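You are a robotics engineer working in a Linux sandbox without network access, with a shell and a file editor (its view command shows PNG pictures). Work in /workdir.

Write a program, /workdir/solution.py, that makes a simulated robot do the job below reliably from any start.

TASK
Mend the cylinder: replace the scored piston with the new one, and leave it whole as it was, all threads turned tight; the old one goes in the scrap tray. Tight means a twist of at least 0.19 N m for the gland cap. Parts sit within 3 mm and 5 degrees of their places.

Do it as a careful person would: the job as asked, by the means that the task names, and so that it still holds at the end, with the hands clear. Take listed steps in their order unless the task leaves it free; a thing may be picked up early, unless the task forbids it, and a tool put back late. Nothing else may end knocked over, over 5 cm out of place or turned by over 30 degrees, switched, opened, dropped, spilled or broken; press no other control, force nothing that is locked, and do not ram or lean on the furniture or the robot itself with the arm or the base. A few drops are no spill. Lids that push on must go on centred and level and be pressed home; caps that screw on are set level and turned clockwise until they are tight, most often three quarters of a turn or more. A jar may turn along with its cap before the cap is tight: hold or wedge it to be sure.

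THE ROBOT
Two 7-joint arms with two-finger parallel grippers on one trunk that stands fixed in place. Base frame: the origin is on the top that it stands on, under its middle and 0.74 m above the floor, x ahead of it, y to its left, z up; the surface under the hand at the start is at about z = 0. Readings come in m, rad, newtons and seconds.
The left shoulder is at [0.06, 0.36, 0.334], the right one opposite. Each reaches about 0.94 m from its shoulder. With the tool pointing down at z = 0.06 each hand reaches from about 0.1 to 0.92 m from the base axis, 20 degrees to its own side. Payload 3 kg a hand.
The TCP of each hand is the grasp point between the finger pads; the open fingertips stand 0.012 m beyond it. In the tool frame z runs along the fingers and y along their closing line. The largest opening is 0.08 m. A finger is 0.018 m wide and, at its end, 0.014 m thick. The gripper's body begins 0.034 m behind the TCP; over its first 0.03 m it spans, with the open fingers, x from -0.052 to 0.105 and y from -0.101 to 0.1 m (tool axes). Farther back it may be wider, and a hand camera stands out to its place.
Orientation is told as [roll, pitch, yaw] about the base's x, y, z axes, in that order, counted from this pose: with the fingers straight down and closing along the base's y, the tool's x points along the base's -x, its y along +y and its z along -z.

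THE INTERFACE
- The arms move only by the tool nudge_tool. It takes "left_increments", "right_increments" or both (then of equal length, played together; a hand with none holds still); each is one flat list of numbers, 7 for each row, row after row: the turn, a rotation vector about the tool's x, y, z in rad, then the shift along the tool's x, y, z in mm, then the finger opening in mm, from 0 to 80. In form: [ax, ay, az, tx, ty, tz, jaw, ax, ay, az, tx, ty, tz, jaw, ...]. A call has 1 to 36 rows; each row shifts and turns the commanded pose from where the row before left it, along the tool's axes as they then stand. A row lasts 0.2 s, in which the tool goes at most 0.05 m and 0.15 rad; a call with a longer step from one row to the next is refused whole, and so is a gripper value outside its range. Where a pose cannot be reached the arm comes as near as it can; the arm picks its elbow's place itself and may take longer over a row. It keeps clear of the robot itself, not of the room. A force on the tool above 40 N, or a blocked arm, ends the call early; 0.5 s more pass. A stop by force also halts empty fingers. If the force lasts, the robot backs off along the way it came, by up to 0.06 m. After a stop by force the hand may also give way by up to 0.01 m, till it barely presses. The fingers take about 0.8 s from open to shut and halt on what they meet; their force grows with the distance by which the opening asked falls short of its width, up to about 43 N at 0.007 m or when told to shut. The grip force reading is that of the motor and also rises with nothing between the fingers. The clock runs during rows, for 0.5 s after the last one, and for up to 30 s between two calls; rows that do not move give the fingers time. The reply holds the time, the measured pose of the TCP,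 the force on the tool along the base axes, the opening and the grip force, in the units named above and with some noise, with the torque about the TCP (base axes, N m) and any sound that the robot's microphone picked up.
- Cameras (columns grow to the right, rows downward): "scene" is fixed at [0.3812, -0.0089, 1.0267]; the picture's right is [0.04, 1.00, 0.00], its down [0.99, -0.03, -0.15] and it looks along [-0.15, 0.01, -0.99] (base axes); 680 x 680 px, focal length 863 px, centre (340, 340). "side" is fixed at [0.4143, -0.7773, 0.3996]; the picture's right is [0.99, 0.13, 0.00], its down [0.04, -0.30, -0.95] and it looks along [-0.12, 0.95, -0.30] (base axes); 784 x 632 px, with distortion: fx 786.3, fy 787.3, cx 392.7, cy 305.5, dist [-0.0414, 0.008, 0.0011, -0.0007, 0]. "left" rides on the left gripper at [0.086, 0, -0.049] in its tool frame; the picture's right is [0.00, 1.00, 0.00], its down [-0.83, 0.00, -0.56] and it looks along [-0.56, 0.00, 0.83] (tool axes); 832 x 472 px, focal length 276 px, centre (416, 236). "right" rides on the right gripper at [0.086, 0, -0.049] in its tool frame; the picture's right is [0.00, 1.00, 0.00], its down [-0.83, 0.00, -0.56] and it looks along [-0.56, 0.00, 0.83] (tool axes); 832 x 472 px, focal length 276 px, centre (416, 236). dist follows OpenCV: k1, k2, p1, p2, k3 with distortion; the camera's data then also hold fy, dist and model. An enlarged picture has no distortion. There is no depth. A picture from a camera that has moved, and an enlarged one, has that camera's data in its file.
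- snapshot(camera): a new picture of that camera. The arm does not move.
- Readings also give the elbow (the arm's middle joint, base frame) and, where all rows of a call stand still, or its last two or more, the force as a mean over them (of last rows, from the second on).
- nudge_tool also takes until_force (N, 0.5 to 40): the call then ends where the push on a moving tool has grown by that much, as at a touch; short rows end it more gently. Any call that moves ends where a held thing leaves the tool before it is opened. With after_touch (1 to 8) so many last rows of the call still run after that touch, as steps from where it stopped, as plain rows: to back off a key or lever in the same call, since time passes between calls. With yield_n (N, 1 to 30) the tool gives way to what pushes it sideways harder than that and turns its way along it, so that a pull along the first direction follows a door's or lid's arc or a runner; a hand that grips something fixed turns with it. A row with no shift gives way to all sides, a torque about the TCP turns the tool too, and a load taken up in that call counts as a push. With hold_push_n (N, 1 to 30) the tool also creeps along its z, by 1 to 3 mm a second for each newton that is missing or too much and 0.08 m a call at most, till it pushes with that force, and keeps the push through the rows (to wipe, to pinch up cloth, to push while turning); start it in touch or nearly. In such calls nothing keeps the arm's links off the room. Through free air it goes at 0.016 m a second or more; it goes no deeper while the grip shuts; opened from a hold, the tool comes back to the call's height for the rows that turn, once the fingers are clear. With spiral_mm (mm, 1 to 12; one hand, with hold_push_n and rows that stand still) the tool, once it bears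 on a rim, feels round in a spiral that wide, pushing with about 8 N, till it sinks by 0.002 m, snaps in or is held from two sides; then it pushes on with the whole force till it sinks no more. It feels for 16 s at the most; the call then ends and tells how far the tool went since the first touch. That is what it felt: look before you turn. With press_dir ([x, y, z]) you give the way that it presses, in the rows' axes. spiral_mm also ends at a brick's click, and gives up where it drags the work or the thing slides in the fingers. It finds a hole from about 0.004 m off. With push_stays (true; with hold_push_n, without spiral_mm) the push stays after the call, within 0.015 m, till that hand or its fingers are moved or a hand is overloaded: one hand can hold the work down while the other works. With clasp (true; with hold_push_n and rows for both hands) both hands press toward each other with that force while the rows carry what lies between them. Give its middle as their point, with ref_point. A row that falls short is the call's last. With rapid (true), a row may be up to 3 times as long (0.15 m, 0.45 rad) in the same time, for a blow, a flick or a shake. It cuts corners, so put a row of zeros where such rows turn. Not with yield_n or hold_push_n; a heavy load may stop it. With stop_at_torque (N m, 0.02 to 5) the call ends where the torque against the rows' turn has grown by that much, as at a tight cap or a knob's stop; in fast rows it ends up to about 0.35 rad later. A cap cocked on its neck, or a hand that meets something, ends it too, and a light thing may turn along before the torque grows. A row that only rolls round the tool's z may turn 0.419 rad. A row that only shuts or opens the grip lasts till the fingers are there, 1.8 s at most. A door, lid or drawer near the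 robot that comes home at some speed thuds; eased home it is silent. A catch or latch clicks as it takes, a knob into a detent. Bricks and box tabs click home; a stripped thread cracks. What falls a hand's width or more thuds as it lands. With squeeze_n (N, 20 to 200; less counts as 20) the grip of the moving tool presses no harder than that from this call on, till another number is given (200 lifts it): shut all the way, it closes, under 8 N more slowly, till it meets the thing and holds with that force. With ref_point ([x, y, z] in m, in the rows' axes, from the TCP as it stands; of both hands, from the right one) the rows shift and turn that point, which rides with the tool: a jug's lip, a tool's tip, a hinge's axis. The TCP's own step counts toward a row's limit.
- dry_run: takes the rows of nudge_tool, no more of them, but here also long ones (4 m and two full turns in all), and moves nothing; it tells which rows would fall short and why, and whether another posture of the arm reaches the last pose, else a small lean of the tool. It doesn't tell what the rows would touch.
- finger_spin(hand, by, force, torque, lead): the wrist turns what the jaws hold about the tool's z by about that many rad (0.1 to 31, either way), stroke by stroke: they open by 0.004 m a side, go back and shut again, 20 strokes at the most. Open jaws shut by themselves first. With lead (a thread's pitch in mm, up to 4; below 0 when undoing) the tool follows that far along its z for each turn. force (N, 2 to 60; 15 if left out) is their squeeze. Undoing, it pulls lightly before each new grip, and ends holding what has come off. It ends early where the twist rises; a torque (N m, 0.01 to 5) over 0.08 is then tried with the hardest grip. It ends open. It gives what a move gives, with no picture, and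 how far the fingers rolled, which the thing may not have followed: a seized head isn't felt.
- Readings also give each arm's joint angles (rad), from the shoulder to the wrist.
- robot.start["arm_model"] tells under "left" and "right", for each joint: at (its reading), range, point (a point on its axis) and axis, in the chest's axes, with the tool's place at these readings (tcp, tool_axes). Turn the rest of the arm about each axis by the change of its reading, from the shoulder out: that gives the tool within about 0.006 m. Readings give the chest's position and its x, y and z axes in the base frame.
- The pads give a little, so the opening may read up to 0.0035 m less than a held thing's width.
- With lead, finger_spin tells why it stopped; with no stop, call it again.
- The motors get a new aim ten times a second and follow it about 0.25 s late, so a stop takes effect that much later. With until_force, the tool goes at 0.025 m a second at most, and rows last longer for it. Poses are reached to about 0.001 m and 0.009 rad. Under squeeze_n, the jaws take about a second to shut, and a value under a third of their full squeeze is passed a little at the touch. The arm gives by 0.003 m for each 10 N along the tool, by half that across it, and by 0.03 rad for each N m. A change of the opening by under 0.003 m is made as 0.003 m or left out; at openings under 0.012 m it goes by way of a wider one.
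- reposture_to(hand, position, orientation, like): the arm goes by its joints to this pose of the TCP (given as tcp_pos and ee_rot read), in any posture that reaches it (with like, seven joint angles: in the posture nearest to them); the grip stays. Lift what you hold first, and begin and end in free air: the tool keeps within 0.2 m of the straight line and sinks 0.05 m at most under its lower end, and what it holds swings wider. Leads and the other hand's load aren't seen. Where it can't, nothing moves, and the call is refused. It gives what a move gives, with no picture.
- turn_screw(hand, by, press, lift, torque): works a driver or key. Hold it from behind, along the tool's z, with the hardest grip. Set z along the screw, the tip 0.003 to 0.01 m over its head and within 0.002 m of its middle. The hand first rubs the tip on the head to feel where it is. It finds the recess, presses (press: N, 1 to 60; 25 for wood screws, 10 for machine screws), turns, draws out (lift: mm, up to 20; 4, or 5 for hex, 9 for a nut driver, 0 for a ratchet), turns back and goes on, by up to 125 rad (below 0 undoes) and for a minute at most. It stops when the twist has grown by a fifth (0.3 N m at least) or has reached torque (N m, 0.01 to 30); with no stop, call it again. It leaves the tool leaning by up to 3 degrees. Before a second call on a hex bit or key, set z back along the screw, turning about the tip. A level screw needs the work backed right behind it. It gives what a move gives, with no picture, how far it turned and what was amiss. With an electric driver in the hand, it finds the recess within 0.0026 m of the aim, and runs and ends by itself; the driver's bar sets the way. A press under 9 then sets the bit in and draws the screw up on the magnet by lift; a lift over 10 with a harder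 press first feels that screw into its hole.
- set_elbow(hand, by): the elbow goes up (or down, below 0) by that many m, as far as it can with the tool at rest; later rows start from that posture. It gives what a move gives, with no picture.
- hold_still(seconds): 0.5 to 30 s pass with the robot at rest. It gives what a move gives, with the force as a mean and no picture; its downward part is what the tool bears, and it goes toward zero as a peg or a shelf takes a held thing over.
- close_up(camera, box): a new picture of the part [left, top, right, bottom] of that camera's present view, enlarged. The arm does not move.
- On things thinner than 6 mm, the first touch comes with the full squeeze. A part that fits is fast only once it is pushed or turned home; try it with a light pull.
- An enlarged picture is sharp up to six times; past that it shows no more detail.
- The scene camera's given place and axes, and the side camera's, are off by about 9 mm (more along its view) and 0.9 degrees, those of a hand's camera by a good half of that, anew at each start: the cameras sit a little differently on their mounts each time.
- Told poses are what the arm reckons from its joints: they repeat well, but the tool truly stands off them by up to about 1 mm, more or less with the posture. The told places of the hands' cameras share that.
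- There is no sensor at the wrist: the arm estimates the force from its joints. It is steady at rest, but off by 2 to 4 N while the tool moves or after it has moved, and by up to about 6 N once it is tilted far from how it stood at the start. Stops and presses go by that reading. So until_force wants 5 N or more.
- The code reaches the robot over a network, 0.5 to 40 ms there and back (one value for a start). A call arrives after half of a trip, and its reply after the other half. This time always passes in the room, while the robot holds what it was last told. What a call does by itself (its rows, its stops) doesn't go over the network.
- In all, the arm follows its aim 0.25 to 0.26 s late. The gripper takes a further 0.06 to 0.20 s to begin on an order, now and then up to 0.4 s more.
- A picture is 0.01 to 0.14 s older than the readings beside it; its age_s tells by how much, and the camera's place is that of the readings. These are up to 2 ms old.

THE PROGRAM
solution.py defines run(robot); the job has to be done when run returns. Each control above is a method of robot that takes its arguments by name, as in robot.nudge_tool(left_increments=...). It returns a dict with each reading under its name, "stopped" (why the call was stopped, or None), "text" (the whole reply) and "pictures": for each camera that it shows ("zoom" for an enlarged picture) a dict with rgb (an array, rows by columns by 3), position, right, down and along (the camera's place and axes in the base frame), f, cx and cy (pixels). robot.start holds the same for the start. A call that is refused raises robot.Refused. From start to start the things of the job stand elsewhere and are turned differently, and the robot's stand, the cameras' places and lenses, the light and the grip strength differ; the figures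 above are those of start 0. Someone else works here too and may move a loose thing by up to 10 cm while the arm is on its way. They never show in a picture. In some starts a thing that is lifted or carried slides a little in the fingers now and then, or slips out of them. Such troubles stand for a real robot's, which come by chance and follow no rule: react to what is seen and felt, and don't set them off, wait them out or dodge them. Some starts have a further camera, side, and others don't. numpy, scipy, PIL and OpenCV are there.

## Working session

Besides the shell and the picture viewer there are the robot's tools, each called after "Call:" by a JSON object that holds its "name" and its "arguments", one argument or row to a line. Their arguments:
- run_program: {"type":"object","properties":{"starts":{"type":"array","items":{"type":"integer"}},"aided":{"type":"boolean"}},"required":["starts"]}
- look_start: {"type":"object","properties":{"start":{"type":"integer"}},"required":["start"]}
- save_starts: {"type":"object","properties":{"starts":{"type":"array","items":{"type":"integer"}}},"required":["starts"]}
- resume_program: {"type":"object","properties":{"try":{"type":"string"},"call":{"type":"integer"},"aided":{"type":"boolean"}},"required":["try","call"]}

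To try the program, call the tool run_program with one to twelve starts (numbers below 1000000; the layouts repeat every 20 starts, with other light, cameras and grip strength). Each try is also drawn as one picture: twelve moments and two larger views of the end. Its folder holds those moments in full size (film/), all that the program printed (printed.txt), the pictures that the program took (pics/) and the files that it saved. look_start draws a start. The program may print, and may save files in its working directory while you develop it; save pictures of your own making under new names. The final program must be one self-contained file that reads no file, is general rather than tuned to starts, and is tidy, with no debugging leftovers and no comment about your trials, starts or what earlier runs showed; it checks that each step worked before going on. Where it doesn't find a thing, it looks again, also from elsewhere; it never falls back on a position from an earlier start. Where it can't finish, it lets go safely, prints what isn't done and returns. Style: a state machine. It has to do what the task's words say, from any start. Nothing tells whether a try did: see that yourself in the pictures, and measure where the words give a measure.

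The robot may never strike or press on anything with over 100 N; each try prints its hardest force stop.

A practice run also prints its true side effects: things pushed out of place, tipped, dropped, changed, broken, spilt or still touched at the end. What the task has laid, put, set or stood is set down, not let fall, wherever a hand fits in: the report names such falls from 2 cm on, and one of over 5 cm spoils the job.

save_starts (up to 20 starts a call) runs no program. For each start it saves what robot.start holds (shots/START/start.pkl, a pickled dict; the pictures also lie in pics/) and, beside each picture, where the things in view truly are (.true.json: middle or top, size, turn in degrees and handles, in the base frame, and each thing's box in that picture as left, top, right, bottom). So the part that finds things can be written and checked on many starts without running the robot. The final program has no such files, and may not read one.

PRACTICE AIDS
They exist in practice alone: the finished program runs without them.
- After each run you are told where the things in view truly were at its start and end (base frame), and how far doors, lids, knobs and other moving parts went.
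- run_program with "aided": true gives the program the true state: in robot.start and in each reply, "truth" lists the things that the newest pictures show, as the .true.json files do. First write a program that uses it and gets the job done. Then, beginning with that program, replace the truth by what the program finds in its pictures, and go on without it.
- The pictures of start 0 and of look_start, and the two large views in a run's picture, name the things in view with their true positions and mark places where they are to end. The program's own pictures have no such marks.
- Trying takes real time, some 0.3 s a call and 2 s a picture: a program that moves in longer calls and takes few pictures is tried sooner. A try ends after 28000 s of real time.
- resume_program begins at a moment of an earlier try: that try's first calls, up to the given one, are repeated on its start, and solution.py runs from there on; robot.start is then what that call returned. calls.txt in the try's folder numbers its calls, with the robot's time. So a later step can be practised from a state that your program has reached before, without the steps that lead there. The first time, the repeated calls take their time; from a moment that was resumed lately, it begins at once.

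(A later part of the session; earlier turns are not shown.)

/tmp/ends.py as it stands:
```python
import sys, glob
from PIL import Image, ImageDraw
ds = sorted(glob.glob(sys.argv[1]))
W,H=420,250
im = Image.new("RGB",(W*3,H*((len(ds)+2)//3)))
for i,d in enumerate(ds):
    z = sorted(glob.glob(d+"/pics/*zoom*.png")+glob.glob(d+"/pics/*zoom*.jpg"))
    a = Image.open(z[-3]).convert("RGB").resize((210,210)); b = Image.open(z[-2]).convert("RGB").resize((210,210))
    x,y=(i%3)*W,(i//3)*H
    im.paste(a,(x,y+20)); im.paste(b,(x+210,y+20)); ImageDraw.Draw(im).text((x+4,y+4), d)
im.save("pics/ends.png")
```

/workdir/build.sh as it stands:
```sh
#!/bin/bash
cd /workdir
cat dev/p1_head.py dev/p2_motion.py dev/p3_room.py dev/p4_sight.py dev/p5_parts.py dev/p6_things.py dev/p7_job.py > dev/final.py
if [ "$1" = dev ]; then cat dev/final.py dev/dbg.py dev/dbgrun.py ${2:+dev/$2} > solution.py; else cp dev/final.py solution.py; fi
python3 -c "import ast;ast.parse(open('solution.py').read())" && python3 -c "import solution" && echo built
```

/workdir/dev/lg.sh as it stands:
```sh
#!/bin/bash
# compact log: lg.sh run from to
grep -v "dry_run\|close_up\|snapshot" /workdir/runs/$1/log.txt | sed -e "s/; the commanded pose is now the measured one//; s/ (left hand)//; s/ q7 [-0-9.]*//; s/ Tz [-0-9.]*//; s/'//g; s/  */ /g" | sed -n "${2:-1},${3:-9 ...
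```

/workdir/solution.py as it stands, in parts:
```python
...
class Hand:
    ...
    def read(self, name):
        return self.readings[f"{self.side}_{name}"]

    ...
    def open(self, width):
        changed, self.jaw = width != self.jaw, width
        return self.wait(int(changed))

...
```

```bash
cd /workdir; dev/lg.sh 040_start6006 1 3000 200 | grep -v "fit_level\|fit_fallen" | grep -A30 "take wanted gland" | head -50
```

```text
== take wanted gland cap cpu 5.8
 choose cost 0.11 pos [ 0.3781 -0.1204 0.015 ] yaw 0.00 pitch 0.00 grip (0.015, 0.054) then None 
89 l t 146.7 [0.3788, -0.1203, 0.0674] [-0.002, 0.0, -0.002] F [-0.4, -0.6, -2.9] op 0.08 0.0 
 !!! gland cap world [ 0.379 -0.121 0.013] -> [ 0.402 -0.042 0.013] rel [-0.139 -0.092 0.328] -> [-0.023 0.078 0.054] tilt 0 yaw -47.0
 XXX Trouble(the gland cap is not where it was)
== recover wanted gland cap cpu 6.2
92 l t 147.7 [0.3787, -0.1203, 0.0673] [-0.002, 0.0, 0.0] F [-0.4, -0.6, -2.9] op 0.08 0.0 
 !!! gland cap world [ 0.402 -0.042 0.013] -> [ 0.405 -0.029 0.013] rel [-0.023 0.078 0.054] -> [-0.026 0.091 0.054] tilt 0 yaw -47.0
93 l t 149.2 [0.3784, -0.1201, 0.147] [-0.002, 0.002, 0.0] F [0.0, 1.4, -2.3] op 0.08 0.0 
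== assess wanted gland cap cpu 6.2
94 l t 151.6 [0.2996, -0.0306, 0.3602] [0.002, 0.176, 0.0] F [1.4, 0.2, -2.0] op 0.08 0.0 
 cap_on_cylinder foot [ 0.2944 0.0069 -0.0374] axis [0. 0. 1.] tilt 0 score 0.05 
== take wanted gland cap cpu 6.8
 choose cost 1.93 pos [ 0.4044 -0.0281 0.0164] yaw -3.34 pitch 0.25 grip (0.015, 0.054) then None 
100 l t 162.4 [0.4045, -0.0282, 0.0683] [-0.003, 0.25, 2.944] F [0.8, 1.4, -4.4] op 0.08 0.1 
103 l t 163.6 [0.4053, -0.0279, 0.0684] [-0.003, 0.25, 2.944] F [1.0, 1.1, -3.9] op 0.08 0.0 
104 l t 164.6 [0.4054, -0.0279, 0.0683] [-0.003, 0.25, 2.944] F [1.0, 1.1, -3.9] op 0.0699 0.1 
105 l {until_force: 7.0} t 169.7 [0.4058, -0.0277, 0.017] [-0.003, 0.25, 2.944] F [-0.1, 1.6, -1.5] op 0.0699 0.0 
106 l {squeeze_n: 200} t 171.2 [0.4057, -0.0277, 0.0169] [-0.003, 0.251, 2.944] F [-0.1, 1.7, -1.6] op 0.0534 39.1 
107 l t 173.3 [0.4064, -0.0274, 0.1514] [-0.003, 0.248, 2.944] F [1.2, 2.6, -2.4] op 0.0534 38.9 
== seat wanted gland cap cpu 10.4
 choose cost 1.21 pos [0.2844 0.001 0.0949] yaw -3.53 pitch 0.25 grip (0.015, 0.054) then None 
109 l t 175.9 [0.2849, 0.0005, 0.1519] [-0.002, 0.251, 2.754] F [0.8, 1.3, -3.9] op 0.0534 38.6 
110 l {until_force: 8} t 180.2 [0.2855, 0.0005, 0.1015] [-0.002, 0.251, 2.754] F [0.2, 1.6, -1.7] op 0.0534 38.8 stopped in row 19: TOUCH 
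111 l {hold_push_n: 10, spiral_mm: 4.0, press_dir: [-0.25, 0.0, 0.97]} t 197.9 [0.2849, 0.0012, 0.0952] [0.002, 0.26, 2.742] F [-1.5, -1.4, 11.3] op 0.0534 38.9 [the left tool went since the first tou
112 l {until_force: 8} t 198.6 [0.2849, 0.0012, 0.0952] [0.0, 0.26, 2.74] F [1.0, -2.7, -4.6] op 0.0534 39.0 stopped in row 1: TOUCH 
113 l t 200.9 [0.2839, 0.0021, 0.1489] [0.002, 0.258, 2.74] F [-0.1, 1.2, -3.4] op 0.0705 0.1 
== tighten wanted gland cap cpu 10.5
114 l t 202.9 [0.2846, 0.0017, 0.1474] [0.0, 0.0, 2.738] F [0.4, 1.6, -1.8] op 0.08 0.0 
 cap_on_cylinder foot [0.2847 0.0011 0.0788] axis [0. 0. 1.] tilt 0 score 0.94 
117 l t 206.8 [0.2849, 0.0018, 0.1472] [0.002, 0.002, 0.773] F [-1.0, -0.9, -0.3] op 0.0699 0.0 
118 l {until_force: 7.0} t 211.9 [0.285, 0.0016, 0.0944] [0.002, 0.0, 0.773] F [0.7, -1.0, -3.1] op 0.0699 0.1 
119 l {squeeze_n: 24} t 213.5 [0.2855, 0.001, 0.0944] [0.002, 0.002, 0.773] F [4.6, -3.5, -2.5] op 0.0534 23.2 
120 l {stop_at_torque: 0.3} t 217.0 [0.2854, 0.0012, 0.0933] [0.002, 0.0, 1.958] F [1.7, -0.4, 3.1] op 0.0534 23.1 
121 l t 221.3 [0.285, 0.0019, 0.0926] [0.002, 0.005, 0.773] F [1.1, 0.7, -1.2] op 0.0654 0.1 
122 l {squeeze_n: 24} t 223.0 [0.2853, 0.0011, 0.0928] [0.002, 0.005, 0.773] F [3.5, -2.8, -1.2] op 0.0534 22.6 
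123 l {stop_at_torque: 0.3} t 226.6 [0.2852, 0.0008, 0.0917] [0.002, 0.0, 1.963] F [3.1, -5.9, -1.8] op 0.0534 22.5 
124 l t 230.5 [0.2849, 0.0017, 0.0918] [0.005, 0.005, 0.777] F [0.6, 3.1, -3.8] op 0.0654 0.0 
125 l {squeeze_n: 24} t 231.9 [0.2857, 0.0013, 0.0918] [0.004, 0.006, 0.771] F [4.2, -1.5, -4.5] op 0.0534 22.5 
126 l {stop_at_torque: 0.3} t 235.8 [0.2853, 0.001, 0.0908] [0.002, 0.0, 1.96] F [0.5, -1.9, 0.3] op 0.0534 22.5 
127 l t 239.8 [0.284, 0.0016, 0.0897] [0.003, 0.006, 0.778] F [-0.3, 0.5, -2.0] op 0.0654 0.0 
128 l {squeeze_n: 24} t 241.1 [0.2851, 0.0006, 0.0898] [0.002, 0.004, 0.77] F [4.5, -2.3, -1.6] op 0.0534 21.2 
129 l {stop_at_torque: 0.3} t 242.5 [0.2851, 0.001, 0.0895] [0.0, 0.005, -0.791] F [4.8, -2.6, -1.9] op 0.0534 21.7 
```

```bash
cd /workdir; ./build.sh; python3 /tmp/lint.py; cp solution.py dev/clean_041.py; mkdir -p dev/v8; cp dev/p*.py dev/v8/
```

```text
built
1468 lines
```

Call:
{"name": "run_program", "arguments": {
  "starts": [7012,7013,7014,7015,7016,7017,7018,7019,7024,7026,7028,7031]
}}

```text
start 7012: the program ran to its end; ended at 262 s after 152 calls; force stops 0; side effects: none; picture: runs/041_start7012/film.png
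truly, at the start (base frame, m): new piston middle [0.446, -0.182, 0.047], turned 90.0 degrees; gland cap middle [0.335, -0.05, 0.087], turned -90.0 degrees; scored piston middle [0.335, -0.05, 0.073], turned -90.0 degrees; scrap tray top [0.37, 0.17, 0.004], turned -90.0 degrees; leaflet middle [0.631, -0.156, 0.133], turned -97.0 degrees; scrap tray middle [0.37, 0.17, 0.018], turned -90.0 degrees
truly, at the end (base frame, m): new piston middle [0.335, -0.05, 0.073], turned 90.0 degrees; gland cap middle [0.335, -0.05, 0.087], turned -137.0 degrees; scored piston middle [0.373, 0.171, 0.051], turned -90.0 degrees; scrap tray top [0.37, 0.17, 0.004], turned -90.0 degrees; scrap tray middle [0.37, 0.17, 0.018], turned -90.0 degrees; leaflet middle [0.631, -0.156, 0.133], turned -97.0 degrees
TAKE: the gland cap is not where it was
The cap is down and bears a twist of 0.45 N m.
Done: the new piston is in, the cap is tight and the scored piston is in the scrap tray.

start 7013: the program ran to its end; ended at 230 s after 134 calls; force stops 0; side effects: none; picture: runs/041_start7013/film.png
truly, at the start (base frame, m): new piston middle [0.23, -0.202, 0.047], turned 123.0 degrees; gland cap middle [0.335, -0.05, 0.087], turned -90.0 degrees; scored piston middle [0.335, -0.05, 0.073], turned -90.0 degrees; scrap tray top [0.37, 0.17, 0.004], turned -90.0 degrees; leaflet middle [0.513, -0.179, 0.133], turned -92.0 degrees; scrap tray middle [0.37, 0.17, 0.018], turned -90.0 degrees
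truly, at the end (base frame, m): new piston middle [0.335, -0.05, 0.073], turned 124.0 degrees; gland cap middle [0.335, -0.05, 0.087], turned -57.0 degrees; scored piston middle [0.371, 0.174, 0.051], turned -90.0 degrees; scrap tray top [0.37, 0.17, 0.004], turned -90.0 degrees; leaflet middle [0.513, -0.179, 0.133], turned -92.0 degrees; scrap tray middle [0.37, 0.17, 0.018], turned -90.0 degrees
The cap is down and bears a twist of 0.55 N m.
Done: the new piston is in, the cap is tight and the scored piston is in the scrap tray.

start 7014: the program ran to its end; ended at 228 s after 129 calls; force stops 0; side effects: none; picture: runs/041_start7014/film.png
truly, at the start (base frame, m): new piston middle [0.249, -0.195, 0.047], turned 17.0 degrees; gland cap middle [0.235, -0.1, 0.087], turned -90.0 degrees; scored piston middle [0.235, -0.1, 0.073], turned -90.0 degrees; scrap tray top [0.27, 0.12, 0.004], turned -90.0 degrees; leaflet middle [0.521, -0.02, 0.133], turned -83.0 degrees; scrap tray middle [0.27, 0.12, 0.018], turned -90.0 degrees
truly, at the end (base frame, m): new piston middle [0.235, -0.1, 0.073], turned 16.0 degrees; gland cap middle [0.235, -0.1, 0.087], turned -55.0 degrees; scored piston middle [0.274, 0.123, 0.051], turned -90.0 degrees; scrap tray top [0.27, 0.12, 0.004], turned -90.0 degrees; leaflet middle [0.521, -0.02, 0.133], turned -83.0 degrees; scrap tray middle [0.27, 0.12, 0.018], turned -90.0 degrees
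The cap is down and bears a twist of 0.62 N m.
Done: the new piston is in, the cap is tight and the scored piston is in the scrap tray.

start 7015: the program ran to its end; ended at 240 s after 126 calls; force stops 0; side effects: none; picture: runs/041_start7015/film.png
truly, at the start (base frame, m): new piston middle [0.406, -0.198, 0.047], turned 57.0 degrees; gland cap middle [0.335, -0.05, 0.087], turned -90.0 degrees; scored piston middle [0.335, -0.05, 0.073], turned -90.0 degrees; scrap tray top [0.37, 0.17, 0.004], turned -90.0 degrees; leaflet middle [0.639, 0.047, 0.133], turned -103.0 degrees
truly, at the end (base frame, m): new piston middle [0.335, -0.05, 0.073], turned 56.0 degrees; gland cap middle [0.335, -0.05, 0.087], turned -63.0 degrees; scored piston middle [0.372, 0.174, 0.051], turned -90.0 degrees; scrap tray top [0.37, 0.17, 0.004], turned -90.0 degrees; scrap tray middle [0.37, 0.17, 0.018], turned -90.0 degrees; leaflet middle [0.639, 0.047, 0.133], turned -103.0 degrees
The cap is down and bears a twist of 0.43 N m.
Done: the new piston is in, the cap is tight and the scored piston is in the scrap tray.

start 7016: the program ran to its end; ended at 216 s after 123 calls; force stops 0; side effects: none; picture: runs/041_start7016/film.png
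truly, at the start (base frame, m): new piston middle [0.364, -0.177, 0.047], turned 0.0 degrees; gland cap middle [0.335, -0.05, 0.087], turned -90.0 degrees; scored piston middle [0.335, -0.05, 0.073], turned -90.0 degrees; scrap tray top [0.37, 0.17, 0.004], turned -90.0 degrees; leaflet middle [0.626, 0.064, 0.133], turned -87.0 degrees
truly, at the end (base frame, m): new piston middle [0.335, -0.05, 0.073], turned 0.0 degrees; gland cap middle [0.335, -0.05, 0.087], turned -64.0 degrees; scored piston middle [0.373, 0.174, 0.051], turned -91.0 degrees; scrap tray top [0.37, 0.17, 0.004], turned -90.0 degrees; scrap tray middle [0.37, 0.17, 0.018], turned -90.0 degrees; leaflet middle [0.626, 0.064, 0.133], turned -87.0 degrees
The cap is down and bears a twist of 0.51 N m.
Done: the new piston is in, the cap is tight and the scored piston is in the scrap tray.

start 7017: the program ran to its end; ended at 249 s after 137 calls; force stops 0; side effects: none; picture: runs/041_start7017/film.png
truly, at the start (base frame, m): new piston middle [0.36, -0.187, 0.047], turned 54.0 degrees; gland cap middle [0.335, -0.05, 0.087], turned -90.0 degrees; scored piston middle [0.335, -0.05, 0.073], turned -90.0 degrees; scrap tray top [0.37, 0.17, 0.004], turned -90.0 degrees; leaflet middle [0.643, -0.144, 0.133], turned -79.0 degrees; scrap tray middle [0.37, 0.17, 0.018], turned -90.0 degrees
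truly, at the end (base frame, m): new piston middle [0.335, -0.05, 0.073], turned 58.0 degrees; gland cap middle [0.335, -0.05, 0.087], turned -58.0 degrees; scored piston middle [0.373, 0.172, 0.051], turned -90.0 degrees; scrap tray top [0.37, 0.17, 0.004], turned -90.0 degrees; scrap tray middle [0.37, 0.17, 0.018], turned -90.0 degrees
TAKE: stopped in row 6 (left hand): the held thing left the tool; the commanded pose is now the measured one
The cap is down and bears a twist of 0.90 N m.
Done: the new piston is in, the cap is tight and the scored piston is in the scrap tray.

start 7018: the program ran to its end; ended at 253 s after 160 calls; force stops 0; side effects: none; picture: runs/041_start7018/film.png
truly, at the start (base frame, m): new piston middle [0.449, -0.025, 0.047], turned -172.0 degrees; gland cap middle [0.335, 0.0, 0.087], turned -90.0 degrees; scored piston middle [0.335, 0.0, 0.073], turned -90.0 degrees; scrap tray top [0.37, 0.22, 0.004], turned -90.0 degrees; leaflet middle [0.609, -0.077, 0.133], turned -87.0 degrees; scrap tray middle [0.37, 0.22, 0.018], turned -90.0 degrees
truly, at the end (base frame, m): new piston middle [0.335, 0.0, 0.073], turned -166.0 degrees; gland cap middle [0.335, 0.0, 0.087], turned -126.0 degrees; scored piston middle [0.372, 0.223, 0.051], turned -90.0 degrees; scrap tray top [0.37, 0.22, 0.004], turned -90.0 degrees; leaflet middle [0.609, -0.077, 0.133], turned -87.0 degrees; scrap tray middle [0.37, 0.22, 0.018], turned -90.0 degrees
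TAKE: stopped in row 4 (left hand): the held thing left the tool; the commanded pose is now the measured one
TAKE: the gland cap is not where it was
The cap is down and bears a twist of 0.81 N m.
Done: the new piston is in, the cap is tight and the scored piston is in the scrap tray.

start 7019: the program ran to its end; ended at 240 s after 141 calls; force stops 0; side effects: none; picture: runs/041_start7019/film.png
truly, at the start (base frame, m): new piston middle [0.313, -0.15, 0.047], turned -23.0 degrees; gland cap middle [0.335, 0.0, 0.087], turned -90.0 degrees; scored piston middle [0.335, 0.0, 0.073], turned -90.0 degrees; scrap tray top [0.37, 0.22, 0.004], turned -90.0 degrees; leaflet middle [0.605, 0.057, 0.133], turned -82.0 degrees; scrap tray middle [0.37, 0.22, 0.018], turned -90.0 degrees
truly, at the end (base frame, m): new piston middle [0.335, 0.0, 0.073], turned -23.0 degrees; gland cap middle [0.335, 0.0, 0.087], turned -51.0 degrees; scored piston middle [0.372, 0.221, 0.051], turned -90.0 degrees; scrap tray top [0.37, 0.22, 0.004], turned -90.0 degrees; leaflet middle [0.605, 0.057, 0.133], turned -82.0 degrees; scrap tray middle [0.37, 0.22, 0.018], turned -90.0 degrees
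TAKE: stopped in row 5 (left hand): the held thing left the tool; the commanded pose is now the measured one
The cap is down and bears a twist of 0.85 N m.
Done: the new piston is in, the cap is tight and the scored piston is in the scrap tray.

start 7024: the program ran to its end; ended at 233 s after 155 calls; force stops 0; side effects: none; picture: runs/041_start7024/film.png
truly, at the start (base frame, m): new piston middle [0.174, -0.254, 0.047], turned -82.0 degrees; gland cap middle [0.285, -0.1, 0.087], turned -90.0 degrees; scored piston middle [0.285, -0.1, 0.073], turned -90.0 degrees; scrap tray top [0.32, 0.12, 0.004], turned -90.0 degrees; leaflet middle [0.555, -0.104, 0.133], turned -77.0 degrees; scrap tray middle [0.32, 0.12, 0.018], turned -90.0 degrees
truly, at the end (base frame, m): new piston middle [0.285, -0.1, 0.073], turned -81.0 degrees; gland cap middle [0.285, -0.1, 0.087], turned -81.0 degrees; scored piston middle [0.321, 0.126, 0.051], turned -89.0 degrees; scrap tray top [0.32, 0.12, 0.004], turned -90.0 degrees; leaflet middle [0.555, -0.104, 0.133], turned -77.0 degrees; scrap tray middle [0.32, 0.12, 0.018], turned -90.0 degrees
The cap is down and bears a twist of 0.61 N m.
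Done: the new piston is in, the cap is tight and the scored piston is in the scrap tray.

start 7026: the program ran to its end; ended at 246 s after 142 calls; force stops 0; side effects: none; picture: runs/041_start7026/film.png
truly, at the start (base frame, m): new piston middle [0.286, -0.237, 0.047], turned -153.0 degrees; gland cap middle [0.285, 0.0, 0.087], turned -90.0 degrees; scored piston middle [0.285, 0.0, 0.073], turned -90.0 degrees; scrap tray top [0.32, 0.22, 0.004], turned -90.0 degrees; leaflet middle [0.6, 0.05, 0.133], turned -106.0 degrees; scrap tray middle [0.32, 0.22, 0.018], turned -90.0 degrees
truly, at the end (base frame, m): new piston middle [0.285, 0.0, 0.073], turned -153.0 degrees; gland cap middle [0.285, 0.0, 0.087], turned -59.0 degrees; scored piston middle [0.342, 0.222, 0.051], turned -90.0 degrees; scrap tray top [0.32, 0.22, 0.004], turned -90.0 degrees; leaflet middle [0.6, 0.05, 0.133], turned -106.0 degrees; scrap tray middle [0.32, 0.22, 0.018], turned -90.0 degrees
TAKE: the gland cap is not where it was
The cap is down and bears a twist of 0.52 N m.
Done: the new piston is in, the cap is tight and the scored piston is in the scrap tray.

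start 7028: the program ran to its end; ended at 309 s after 181 calls; force stops 0; side effects: none; picture: runs/041_start7028/film.png
truly, at the start (base frame, m): new piston middle [0.373, -0.07, 0.047], turned 2.0 degrees; gland cap middle [0.285, 0.05, 0.087], turned -90.0 degrees; scored piston middle [0.285, 0.05, 0.073], turned -90.0 degrees; scrap tray top [0.32, 0.27, 0.004], turned -90.0 degrees; leaflet middle [0.556, 0.114, 0.133], turned -90.0 degrees; scrap tray middle [0.32, 0.27, 0.018], turned -90.0 degrees
truly, at the end (base frame, m): new piston middle [0.285, 0.05, 0.073], turned 12.0 degrees; gland cap middle [0.285, 0.05, 0.087], turned -103.0 degrees; scored piston middle [0.339, 0.241, 0.051], turned -90.0 degrees; scrap tray top [0.32, 0.27, 0.004], turned -90.0 degrees
TAKE: stopped in row 4 (left hand): the held thing left the tool; the commanded pose is now the measured one
TAKE: stopped in row 5 (left hand): the held thing left the tool; the commanded pose is now the measured one
The cap is down and bears a twist of 0.75 N m.
Done: the new piston is in, the cap is tight and the scored piston is in the scrap tray.

start 7031: the program ran to its end; ended at 243 s after 129 calls; force stops 0; side effects: none; picture: runs/041_start7031/film.png
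truly, at the start (base frame, m): new piston middle [0.38, -0.256, 0.047], turned -132.0 degrees; gland cap middle [0.285, -0.1, 0.087], turned -90.0 degrees; scored piston middle [0.285, -0.1, 0.073], turned -90.0 degrees; scrap tray top [0.32, 0.12, 0.004], turned -90.0 degrees; leaflet middle [0.576, -0.061, 0.133], turned -103.0 degrees; scrap tray middle [0.32, 0.12, 0.018], turned -90.0 degrees
truly, at the end (base frame, m): new piston middle [0.285, -0.1, 0.073], turned -126.0 degrees; gland cap middle [0.285, -0.1, 0.087], turned -99.0 degrees; scored piston middle [0.324, 0.123, 0.051], turned -90.0 degrees; scrap tray top [0.32, 0.12, 0.004], turned -90.0 degrees; scrap tray middle [0.32, 0.12, 0.018], turned -90.0 degrees; leaflet middle [0.576, -0.061, 0.133], turned -103.0 degrees
The cap is down and bears a twist of 0.81 N m.
Done: the new piston is in, the cap is tight and the scored piston is in the scrap tray.
```

```bash
cd /workdir; python3 /tmp/ends.py 'runs/041_*'; cmp solution.py dev/clean_041.py && echo same
```

```text
same
```

View /workdir/pics/ends.png

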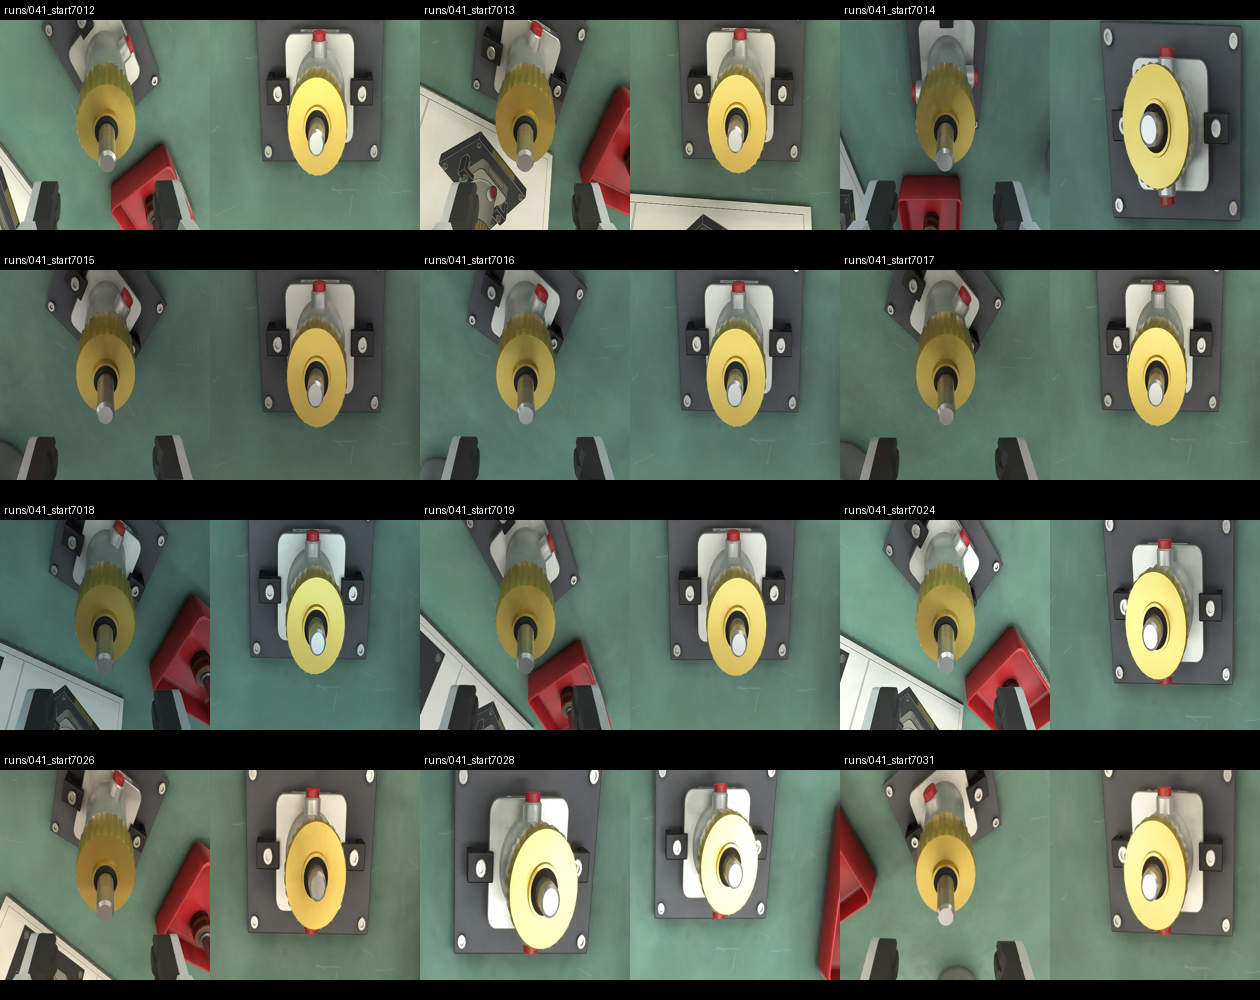

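Call:
{"name": "run_program", "arguments": {
  "starts": [8000,8001,8002,8003,8005,8007,8009,8010,8004,8011,8014,8028]
}}

```text
start 8000: the program ran to its end; ended at 271 s after 166 calls; force stops 0; side effects: none; picture: runs/042_start8000/film.png
truly, at the start (base frame, m): new piston middle [0.381, -0.172, 0.047], turned 179.0 degrees; gland cap middle [0.285, 0.0, 0.087], turned -90.0 degrees; scored piston middle [0.285, 0.0, 0.073], turned -90.0 degrees; scrap tray top [0.32, 0.22, 0.004], turned -90.0 degrees; leaflet middle [0.601, -0.064, 0.133], turned -71.0 degrees; scrap tray middle [0.32, 0.22, 0.018], turned -90.0 degrees
truly, at the end (base frame, m): new piston middle [0.285, 0.0, 0.073], turned 179.0 degrees; gland cap middle [0.285, 0.0, 0.087], turned -36.0 degrees; scored piston middle [0.34, 0.222, 0.051], turned -90.0 degrees; scrap tray top [0.32, 0.22, 0.004], turned -90.0 degrees; leaflet middle [0.601, -0.064, 0.133], turned -71.0 degrees; scrap tray middle [0.32, 0.22, 0.018], turned -90.0 degrees
TAKE: stopped in row 6 (left hand): the held thing left the tool; the commanded pose is now the measured one
TAKE: the gland cap is not where it was
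TAKE: stopped in row 6 (left hand): the held thing left the tool; the commanded pose is now the measured one
The cap is down and bears a twist of 0.54 N m.
Done: the new piston is in, the cap is tight and the scored piston is in the scrap tray.

start 8001: the program ran to its end; ended at 433 s after 244 calls; force stops 0; side effects: none; picture: runs/042_start8001/film.png
truly, at the start (base frame, m): new piston middle [0.256, -0.097, 0.047], turned 63.0 degrees; gland cap middle [0.335, 0.0, 0.087], turned -90.0 degrees; scored piston middle [0.335, 0.0, 0.073], turned -90.0 degrees; scrap tray top [0.37, 0.22, 0.004], turned -90.0 degrees; leaflet middle [0.623, -0.053, 0.133], turned -101.0 degrees; scrap tray middle [0.37, 0.22, 0.018], turned -90.0 degrees
truly, at the end (base frame, m): new piston middle [0.335, 0.0, 0.073], turned 63.0 degrees; gland cap middle [0.335, 0.0, 0.087], turned -89.0 degrees; scored piston middle [0.371, 0.231, 0.051], turned 16.0 degrees; scrap tray top [0.371, 0.224, 0.004], turned -90.0 degrees; leaflet middle [0.623, -0.053, 0.133], turned -101.0 degrees; scrap tray middle [0.371, 0.224, 0.018], turned -90.0 degrees
SCRAP: stopped in row 6 (left hand): the held thing left the tool; the commanded pose is now the measured one
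The cap is down and bears a twist of 0.75 N m.
Done: the new piston is in, the cap is tight and the scored piston is in the scrap tray.

start 8002: the program ran to its end; ended at 227 s after 127 calls; force stops 0; side effects: none; picture: runs/042_start8002/film.png
truly, at the start (base frame, m): new piston middle [0.226, -0.187, 0.047], turned -146.0 degrees; gland cap middle [0.285, 0.0, 0.087], turned -90.0 degrees; scored piston middle [0.285, 0.0, 0.073], turned -90.0 degrees; scrap tray top [0.32, 0.22, 0.004], turned -90.0 degrees; leaflet middle [0.557, -0.1, 0.133], turned -107.0 degrees; scrap tray middle [0.32, 0.22, 0.018], turned -90.0 degrees
truly, at the end (base frame, m): new piston middle [0.285, 0.0, 0.073], turned -146.0 degrees; gland cap middle [0.285, 0.0, 0.087], turned -69.0 degrees; scored piston middle [0.342, 0.223, 0.051], turned -90.0 degrees; scrap tray top [0.32, 0.22, 0.004], turned -90.0 degrees; leaflet middle [0.557, -0.1, 0.133], turned -107.0 degrees; scrap tray middle [0.32, 0.22, 0.018], turned -90.0 degrees
The cap is down and bears a twist of 0.54 N m.
Done: the new piston is in, the cap is tight and the scored piston is in the scrap tray.

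start 8003: the program ran to its end; ended at 276 s after 155 calls; force stops 1, the hardest at 40 N; side effects: none; picture: runs/042_start8003/film.png
truly, at the start (base frame, m): new piston middle [0.276, -0.196, 0.047], turned 123.0 degrees; gland cap middle [0.335, -0.05, 0.087], turned -90.0 degrees; scored piston middle [0.335, -0.05, 0.073], turned -90.0 degrees; scrap tray top [0.37, 0.17, 0.004], turned -90.0 degrees; leaflet middle [0.594, -0.018, 0.133], turned -75.0 degrees; scrap tray middle [0.37, 0.17, 0.018], turned -90.0 degrees
truly, at the end (base frame, m): new piston middle [0.335, -0.05, 0.073], turned 124.0 degrees; gland cap middle [0.335, -0.05, 0.087], turned -81.0 degrees; scored piston middle [0.372, 0.174, 0.051], turned -88.0 degrees; scrap tray top [0.37, 0.17, 0.004], turned -90.0 degrees; leaflet middle [0.594, -0.018, 0.133], turned -75.0 degrees; scrap tray middle [0.37, 0.17, 0.018], turned -90.0 degrees
UNSCREW: stopped in row 3 (left hand): the held thing left the tool; the commanded pose is now the measured one
UNSCREW: stopped in row 7 (left hand): the force on the tool passed its limit at 40 N (the readings are from after the stop); the commanded pose is now the measured one
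The cap is down and bears a twist of 0.61 N m.
Done: the new piston is in, the cap is tight and the scored piston is in the scrap tray.

start 8005: the program ran to its end; ended at 442 s after 259 calls; force stops 0; side effects: none; picture: runs/042_start8005/film.png
truly, at the start (base frame, m): new piston middle [0.34, -0.274, 0.047], turned -86.0 degrees; gland cap middle [0.235, -0.1, 0.087], turned -90.0 degrees; scored piston middle [0.235, -0.1, 0.073], turned -90.0 degrees; scrap tray top [0.27, 0.12, 0.004], turned -90.0 degrees; leaflet middle [0.54, -0.179, 0.133], turned -99.0 degrees; scrap tray middle [0.27, 0.12, 0.018], turned -90.0 degrees
truly, at the end (base frame, m): new piston middle [0.235, -0.1, 0.073], turned -11.0 degrees; gland cap middle [0.235, -0.1, 0.087], turned -78.0 degrees; scored piston middle [0.268, 0.124, 0.051], turned -91.0 degrees; scrap tray top [0.27, 0.12, 0.004], turned -90.0 degrees; scrap tray middle [0.27, 0.12, 0.018], turned -90.0 degrees; leaflet middle [0.54, -0.179, 0.133], turned -99.0 degrees
INSERT: stopped in row 3 (left hand): the held thing left the tool; the commanded pose is now the measured one
TAKE: stopped in row 5 (left hand): the held thing left the tool; the commanded pose is now the measured one
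The cap is down and bears a twist of 0.63 N m.
Done: the new piston is in, the cap is tight and the scored piston is in the scrap tray.

start 8007: the program ran to its end; ended at 228 s after 133 calls; force stops 0; side effects: none; picture: runs/042_start8007/film.png
truly, at the start (base frame, m): new piston middle [0.313, -0.177, 0.047], turned 158.0 degrees; gland cap middle [0.335, -0.05, 0.087], turned -90.0 degrees; scored piston middle [0.335, -0.05, 0.073], turned -90.0 degrees; scrap tray top [0.37, 0.17, 0.004], turned -90.0 degrees; leaflet middle [0.644, 0.017, 0.133], turned -92.0 degrees; scrap tray middle [0.37, 0.17, 0.018], turned -90.0 degrees
truly, at the end (base frame, m): new piston middle [0.335, -0.05, 0.073], turned 158.0 degrees; gland cap middle [0.335, -0.05, 0.087], turned -66.0 degrees; scored piston middle [0.373, 0.175, 0.051], turned -91.0 degrees; scrap tray top [0.37, 0.17, 0.004], turned -90.0 degrees; scrap tray middle [0.37, 0.17, 0.018], turned -90.0 degrees; leaflet middle [0.644, 0.017, 0.133], turned -92.0 degrees
The cap is down and bears a twist of 0.40 N m.
Done: the new piston is in, the cap is tight and the scored piston is in the scrap tray.

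start 8009: the program ran to its end; ended at 217 s after 123 calls; force stops 0; side effects: none; picture: runs/042_start8009/film.png
truly, at the start (base frame, m): new piston middle [0.363, -0.161, 0.047], turned 96.0 degrees; gland cap middle [0.335, -0.05, 0.087], turned -90.0 degrees; scored piston middle [0.335, -0.05, 0.073], turned -90.0 degrees; scrap tray top [0.37, 0.17, 0.004], turned -90.0 degrees; leaflet middle [0.593, -0.168, 0.133], turned -93.0 degrees; scrap tray middle [0.37, 0.17, 0.018], turned -90.0 degrees
truly, at the end (base frame, m): new piston middle [0.335, -0.05, 0.073], turned 96.0 degrees; gland cap middle [0.335, -0.05, 0.087], turned -70.0 degrees; scored piston middle [0.37, 0.173, 0.051], turned -90.0 degrees; scrap tray top [0.37, 0.17, 0.004], turned -90.0 degrees; scrap tray middle [0.37, 0.17, 0.018], turned -90.0 degrees; leaflet middle [0.593, -0.168, 0.133], turned -93.0 degrees
The cap is down and bears a twist of 0.74 N m.
Done: the new piston is in, the cap is tight and the scored piston is in the scrap tray.

start 8010: the program ran to its end; ended at 400 s after 248 calls; force stops 0; side effects: none; picture: runs/042_start8010/film.png
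truly, at the start (base frame, m): new piston middle [0.415, -0.124, 0.047], turned 164.0 degrees; gland cap middle [0.335, -0.05, 0.087], turned -90.0 degrees; scored piston middle [0.335, -0.05, 0.073], turned -90.0 degrees; scrap tray top [0.37, 0.17, 0.004], turned -90.0 degrees; leaflet middle [0.594, 0.007, 0.133], turned -83.0 degrees; scrap tray middle [0.37, 0.17, 0.018], turned -90.0 degrees
truly, at the end (base frame, m): new piston middle [0.335, -0.05, 0.073], turned 170.0 degrees; gland cap middle [0.335, -0.05, 0.087], turned -127.0 degrees; scored piston middle [0.375, 0.173, 0.051], turned -91.0 degrees; scrap tray top [0.37, 0.17, 0.004], turned -90.0 degrees; leaflet middle [0.596, 0.008, 0.133], turned -83.0 degrees; scrap tray middle [0.37, 0.17, 0.018], turned -90.0 degrees
TAKE: stopped in row 8 (left hand): the held thing left the tool; the commanded pose is now the measured one
PUT_DOWN: the arm fell short
PUT_DOWN: the arm fell short
The cap is down and bears a twist of 0.51 N m.
Done: the new piston is in, the cap is tight and the scored piston is in the scrap tray.

start 8004: the program ran to its end; ended at 244 s after 149 calls; force stops 0; side effects: none; picture: runs/042_start8004/film.png
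truly, at the start (base frame, m): new piston middle [0.174, -0.254, 0.047], turned -82.0 degrees; gland cap middle [0.285, -0.1, 0.087], turned -90.0 degrees; scored piston middle [0.285, -0.1, 0.073], turned -90.0 degrees; scrap tray top [0.32, 0.12, 0.004], turned -90.0 degrees; leaflet middle [0.555, -0.104, 0.133], turned -77.0 degrees; scrap tray middle [0.32, 0.12, 0.018], turned -90.0 degrees
truly, at the end (base frame, m): new piston middle [0.285, -0.1, 0.073], turned -81.0 degrees; gland cap middle [0.285, -0.1, 0.087], turned -71.0 degrees; scored piston middle [0.322, 0.124, 0.051], turned -90.0 degrees; scrap tray top [0.32, 0.12, 0.004], turned -90.0 degrees; leaflet middle [0.555, -0.104, 0.133], turned -77.0 degrees; scrap tray middle [0.32, 0.12, 0.018], turned -90.0 degrees
The cap is down and bears a twist of 0.82 N m.
Done: the new piston is in, the cap is tight and the scored piston is in the scrap tray.

start 8011: the program ran to its end; ended at 273 s after 163 calls; force stops 0; side effects: none; picture: runs/042_start8011/film.png
truly, at the start (base frame, m): new piston middle [0.38, -0.256, 0.047], turned -132.0 degrees; gland cap middle [0.285, -0.1, 0.087], turned -90.0 degrees; scored piston middle [0.285, -0.1, 0.073], turned -90.0 degrees; scrap tray top [0.32, 0.12, 0.004], turned -90.0 degrees; leaflet middle [0.576, -0.061, 0.133], turned -103.0 degrees; scrap tray middle [0.32, 0.12, 0.018], turned -90.0 degrees
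truly, at the end (base frame, m): new piston middle [0.285, -0.1, 0.073], turned -124.0 degrees; gland cap middle [0.285, -0.1, 0.087], turned -171.0 degrees; scored piston middle [0.32, 0.126, 0.051], turned -91.0 degrees; scrap tray top [0.32, 0.12, 0.004], turned -90.0 degrees; scrap tray middle [0.32, 0.12, 0.018], turned -90.0 degrees; leaflet middle [0.576, -0.061, 0.133], turned -103.0 degrees
TAKE: stopped in row 7 (left hand): the held thing left the tool; the commanded pose is now the measured one
TAKE: stopped in row 7 (left hand): the held thing left the tool; the commanded pose is now the measured one
The cap is down and bears a twist of 0.57 N m.
Done: the new piston is in, the cap is tight and the scored piston is in the scrap tray.

start 8014: the program ran to its end; ended at 282 s after 182 calls; force stops 0; side effects: none; picture: runs/042_start8014/film.png
truly, at the start (base frame, m): new piston middle [0.249, -0.195, 0.047], turned 17.0 degrees; gland cap middle [0.235, -0.1, 0.087], turned -90.0 degrees; scored piston middle [0.235, -0.1, 0.073], turned -90.0 degrees; scrap tray top [0.27, 0.12, 0.004], turned -90.0 degrees; leaflet middle [0.521, -0.02, 0.133], turned -83.0 degrees
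truly, at the end (base frame, m): new piston middle [0.235, -0.1, 0.073], turned 16.0 degrees; gland cap middle [0.235, -0.1, 0.087], turned -22.0 degrees; scored piston middle [0.271, 0.124, 0.051], turned -89.0 degrees; scrap tray top [0.27, 0.12, 0.004], turned -90.0 degrees; leaflet middle [0.521, -0.02, 0.133], turned -83.0 degrees; scrap tray middle [0.27, 0.12, 0.018], turned -90.0 degrees
TAKE: stopped in row 5 (left hand): the held thing left the tool; the commanded pose is now the measured one
TAKE: stopped in row 5 (left hand): the held thing left the tool; the commanded pose is now the measured one
TAKE: stopped in row 4 (left hand): the held thing left the tool; the commanded pose is now the measured one
TAKE: the gland cap is not where it was
The cap is down and bears a twist of 0.55 N m.
Done: the new piston is in, the cap is tight and the scored piston is in the scrap tray.

start 8028: the program ran to its end; ended at 248 s after 131 calls; force stops 0; side effects: none; picture: runs/042_start8028/film.png
truly, at the start (base frame, m): new piston middle [0.373, -0.07, 0.047], turned 2.0 degrees; gland cap middle [0.285, 0.05, 0.087], turned -90.0 degrees; scored piston middle [0.285, 0.05, 0.073], turned -90.0 degrees; scrap tray top [0.32, 0.27, 0.004], turned -90.0 degrees; leaflet middle [0.556, 0.114, 0.133], turned -90.0 degrees; scrap tray middle [0.32, 0.27, 0.018], turned -90.0 degrees
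truly, at the end (base frame, m): new piston middle [0.285, 0.05, 0.073], turned 6.0 degrees; gland cap middle [0.285, 0.05, 0.087], turned -37.0 degrees; scored piston middle [0.34, 0.24, 0.051], turned -89.0 degrees; scrap tray top [0.32, 0.27, 0.004], turned -90.0 degrees; leaflet middle [0.556, 0.114, 0.133], turned -90.0 degrees
The cap is down and bears a twist of 0.85 N m.
Done: the new piston is in, the cap is tight and the scored piston is in the scrap tray.
```

```bash
cd /workdir && cmp solution.py dev/clean_041.py && echo same && wc -l solution.py && python3 -c "import ast;ast.parse(open('solution.py').read());print('parses')" && grep -nE "open\(|truth|pickle|\.save|imwrite|np\.load" solution.py | head; python3 /tmp/ends.py 'runs/042_*'; ls runs/042_start8001; cat runs/042_start8001/printed.txt | head -60
```

```text
same
1467 solution.py
parses
167:    def open(self, width):
172:        return self.open(0.0)
961:        hand.open(WIDE_OPEN)
969:        hand.open(grip.jaw).go()
1062:            hand.open(min(WIDE_OPEN, hand.read("opening") + 0.012))
1382:            hand.open(WIDE_OPEN)
1392:        hand.open(hold.grip.jaw).wait(2)
1439:        hand.open(WIDE_OPEN)
1448:            hand.roll(yaw).open(grip.jaw).go()
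1452:            hand.open(grip.width + 0.011).to(replace(pose, yaw=hand.aim.yaw)).roll(yaw).go(free=False)
calls.txt
film
film.png
pics
printed.txt
solution.py
SCRAP: stopped in row 6 (left hand): the held thing left the tool; the commanded pose is now the measured one
The cap is down and bears a twist of 0.75 N m.
Done: the new piston is in, the cap is tight and the scored piston is in the scrap tray.
```

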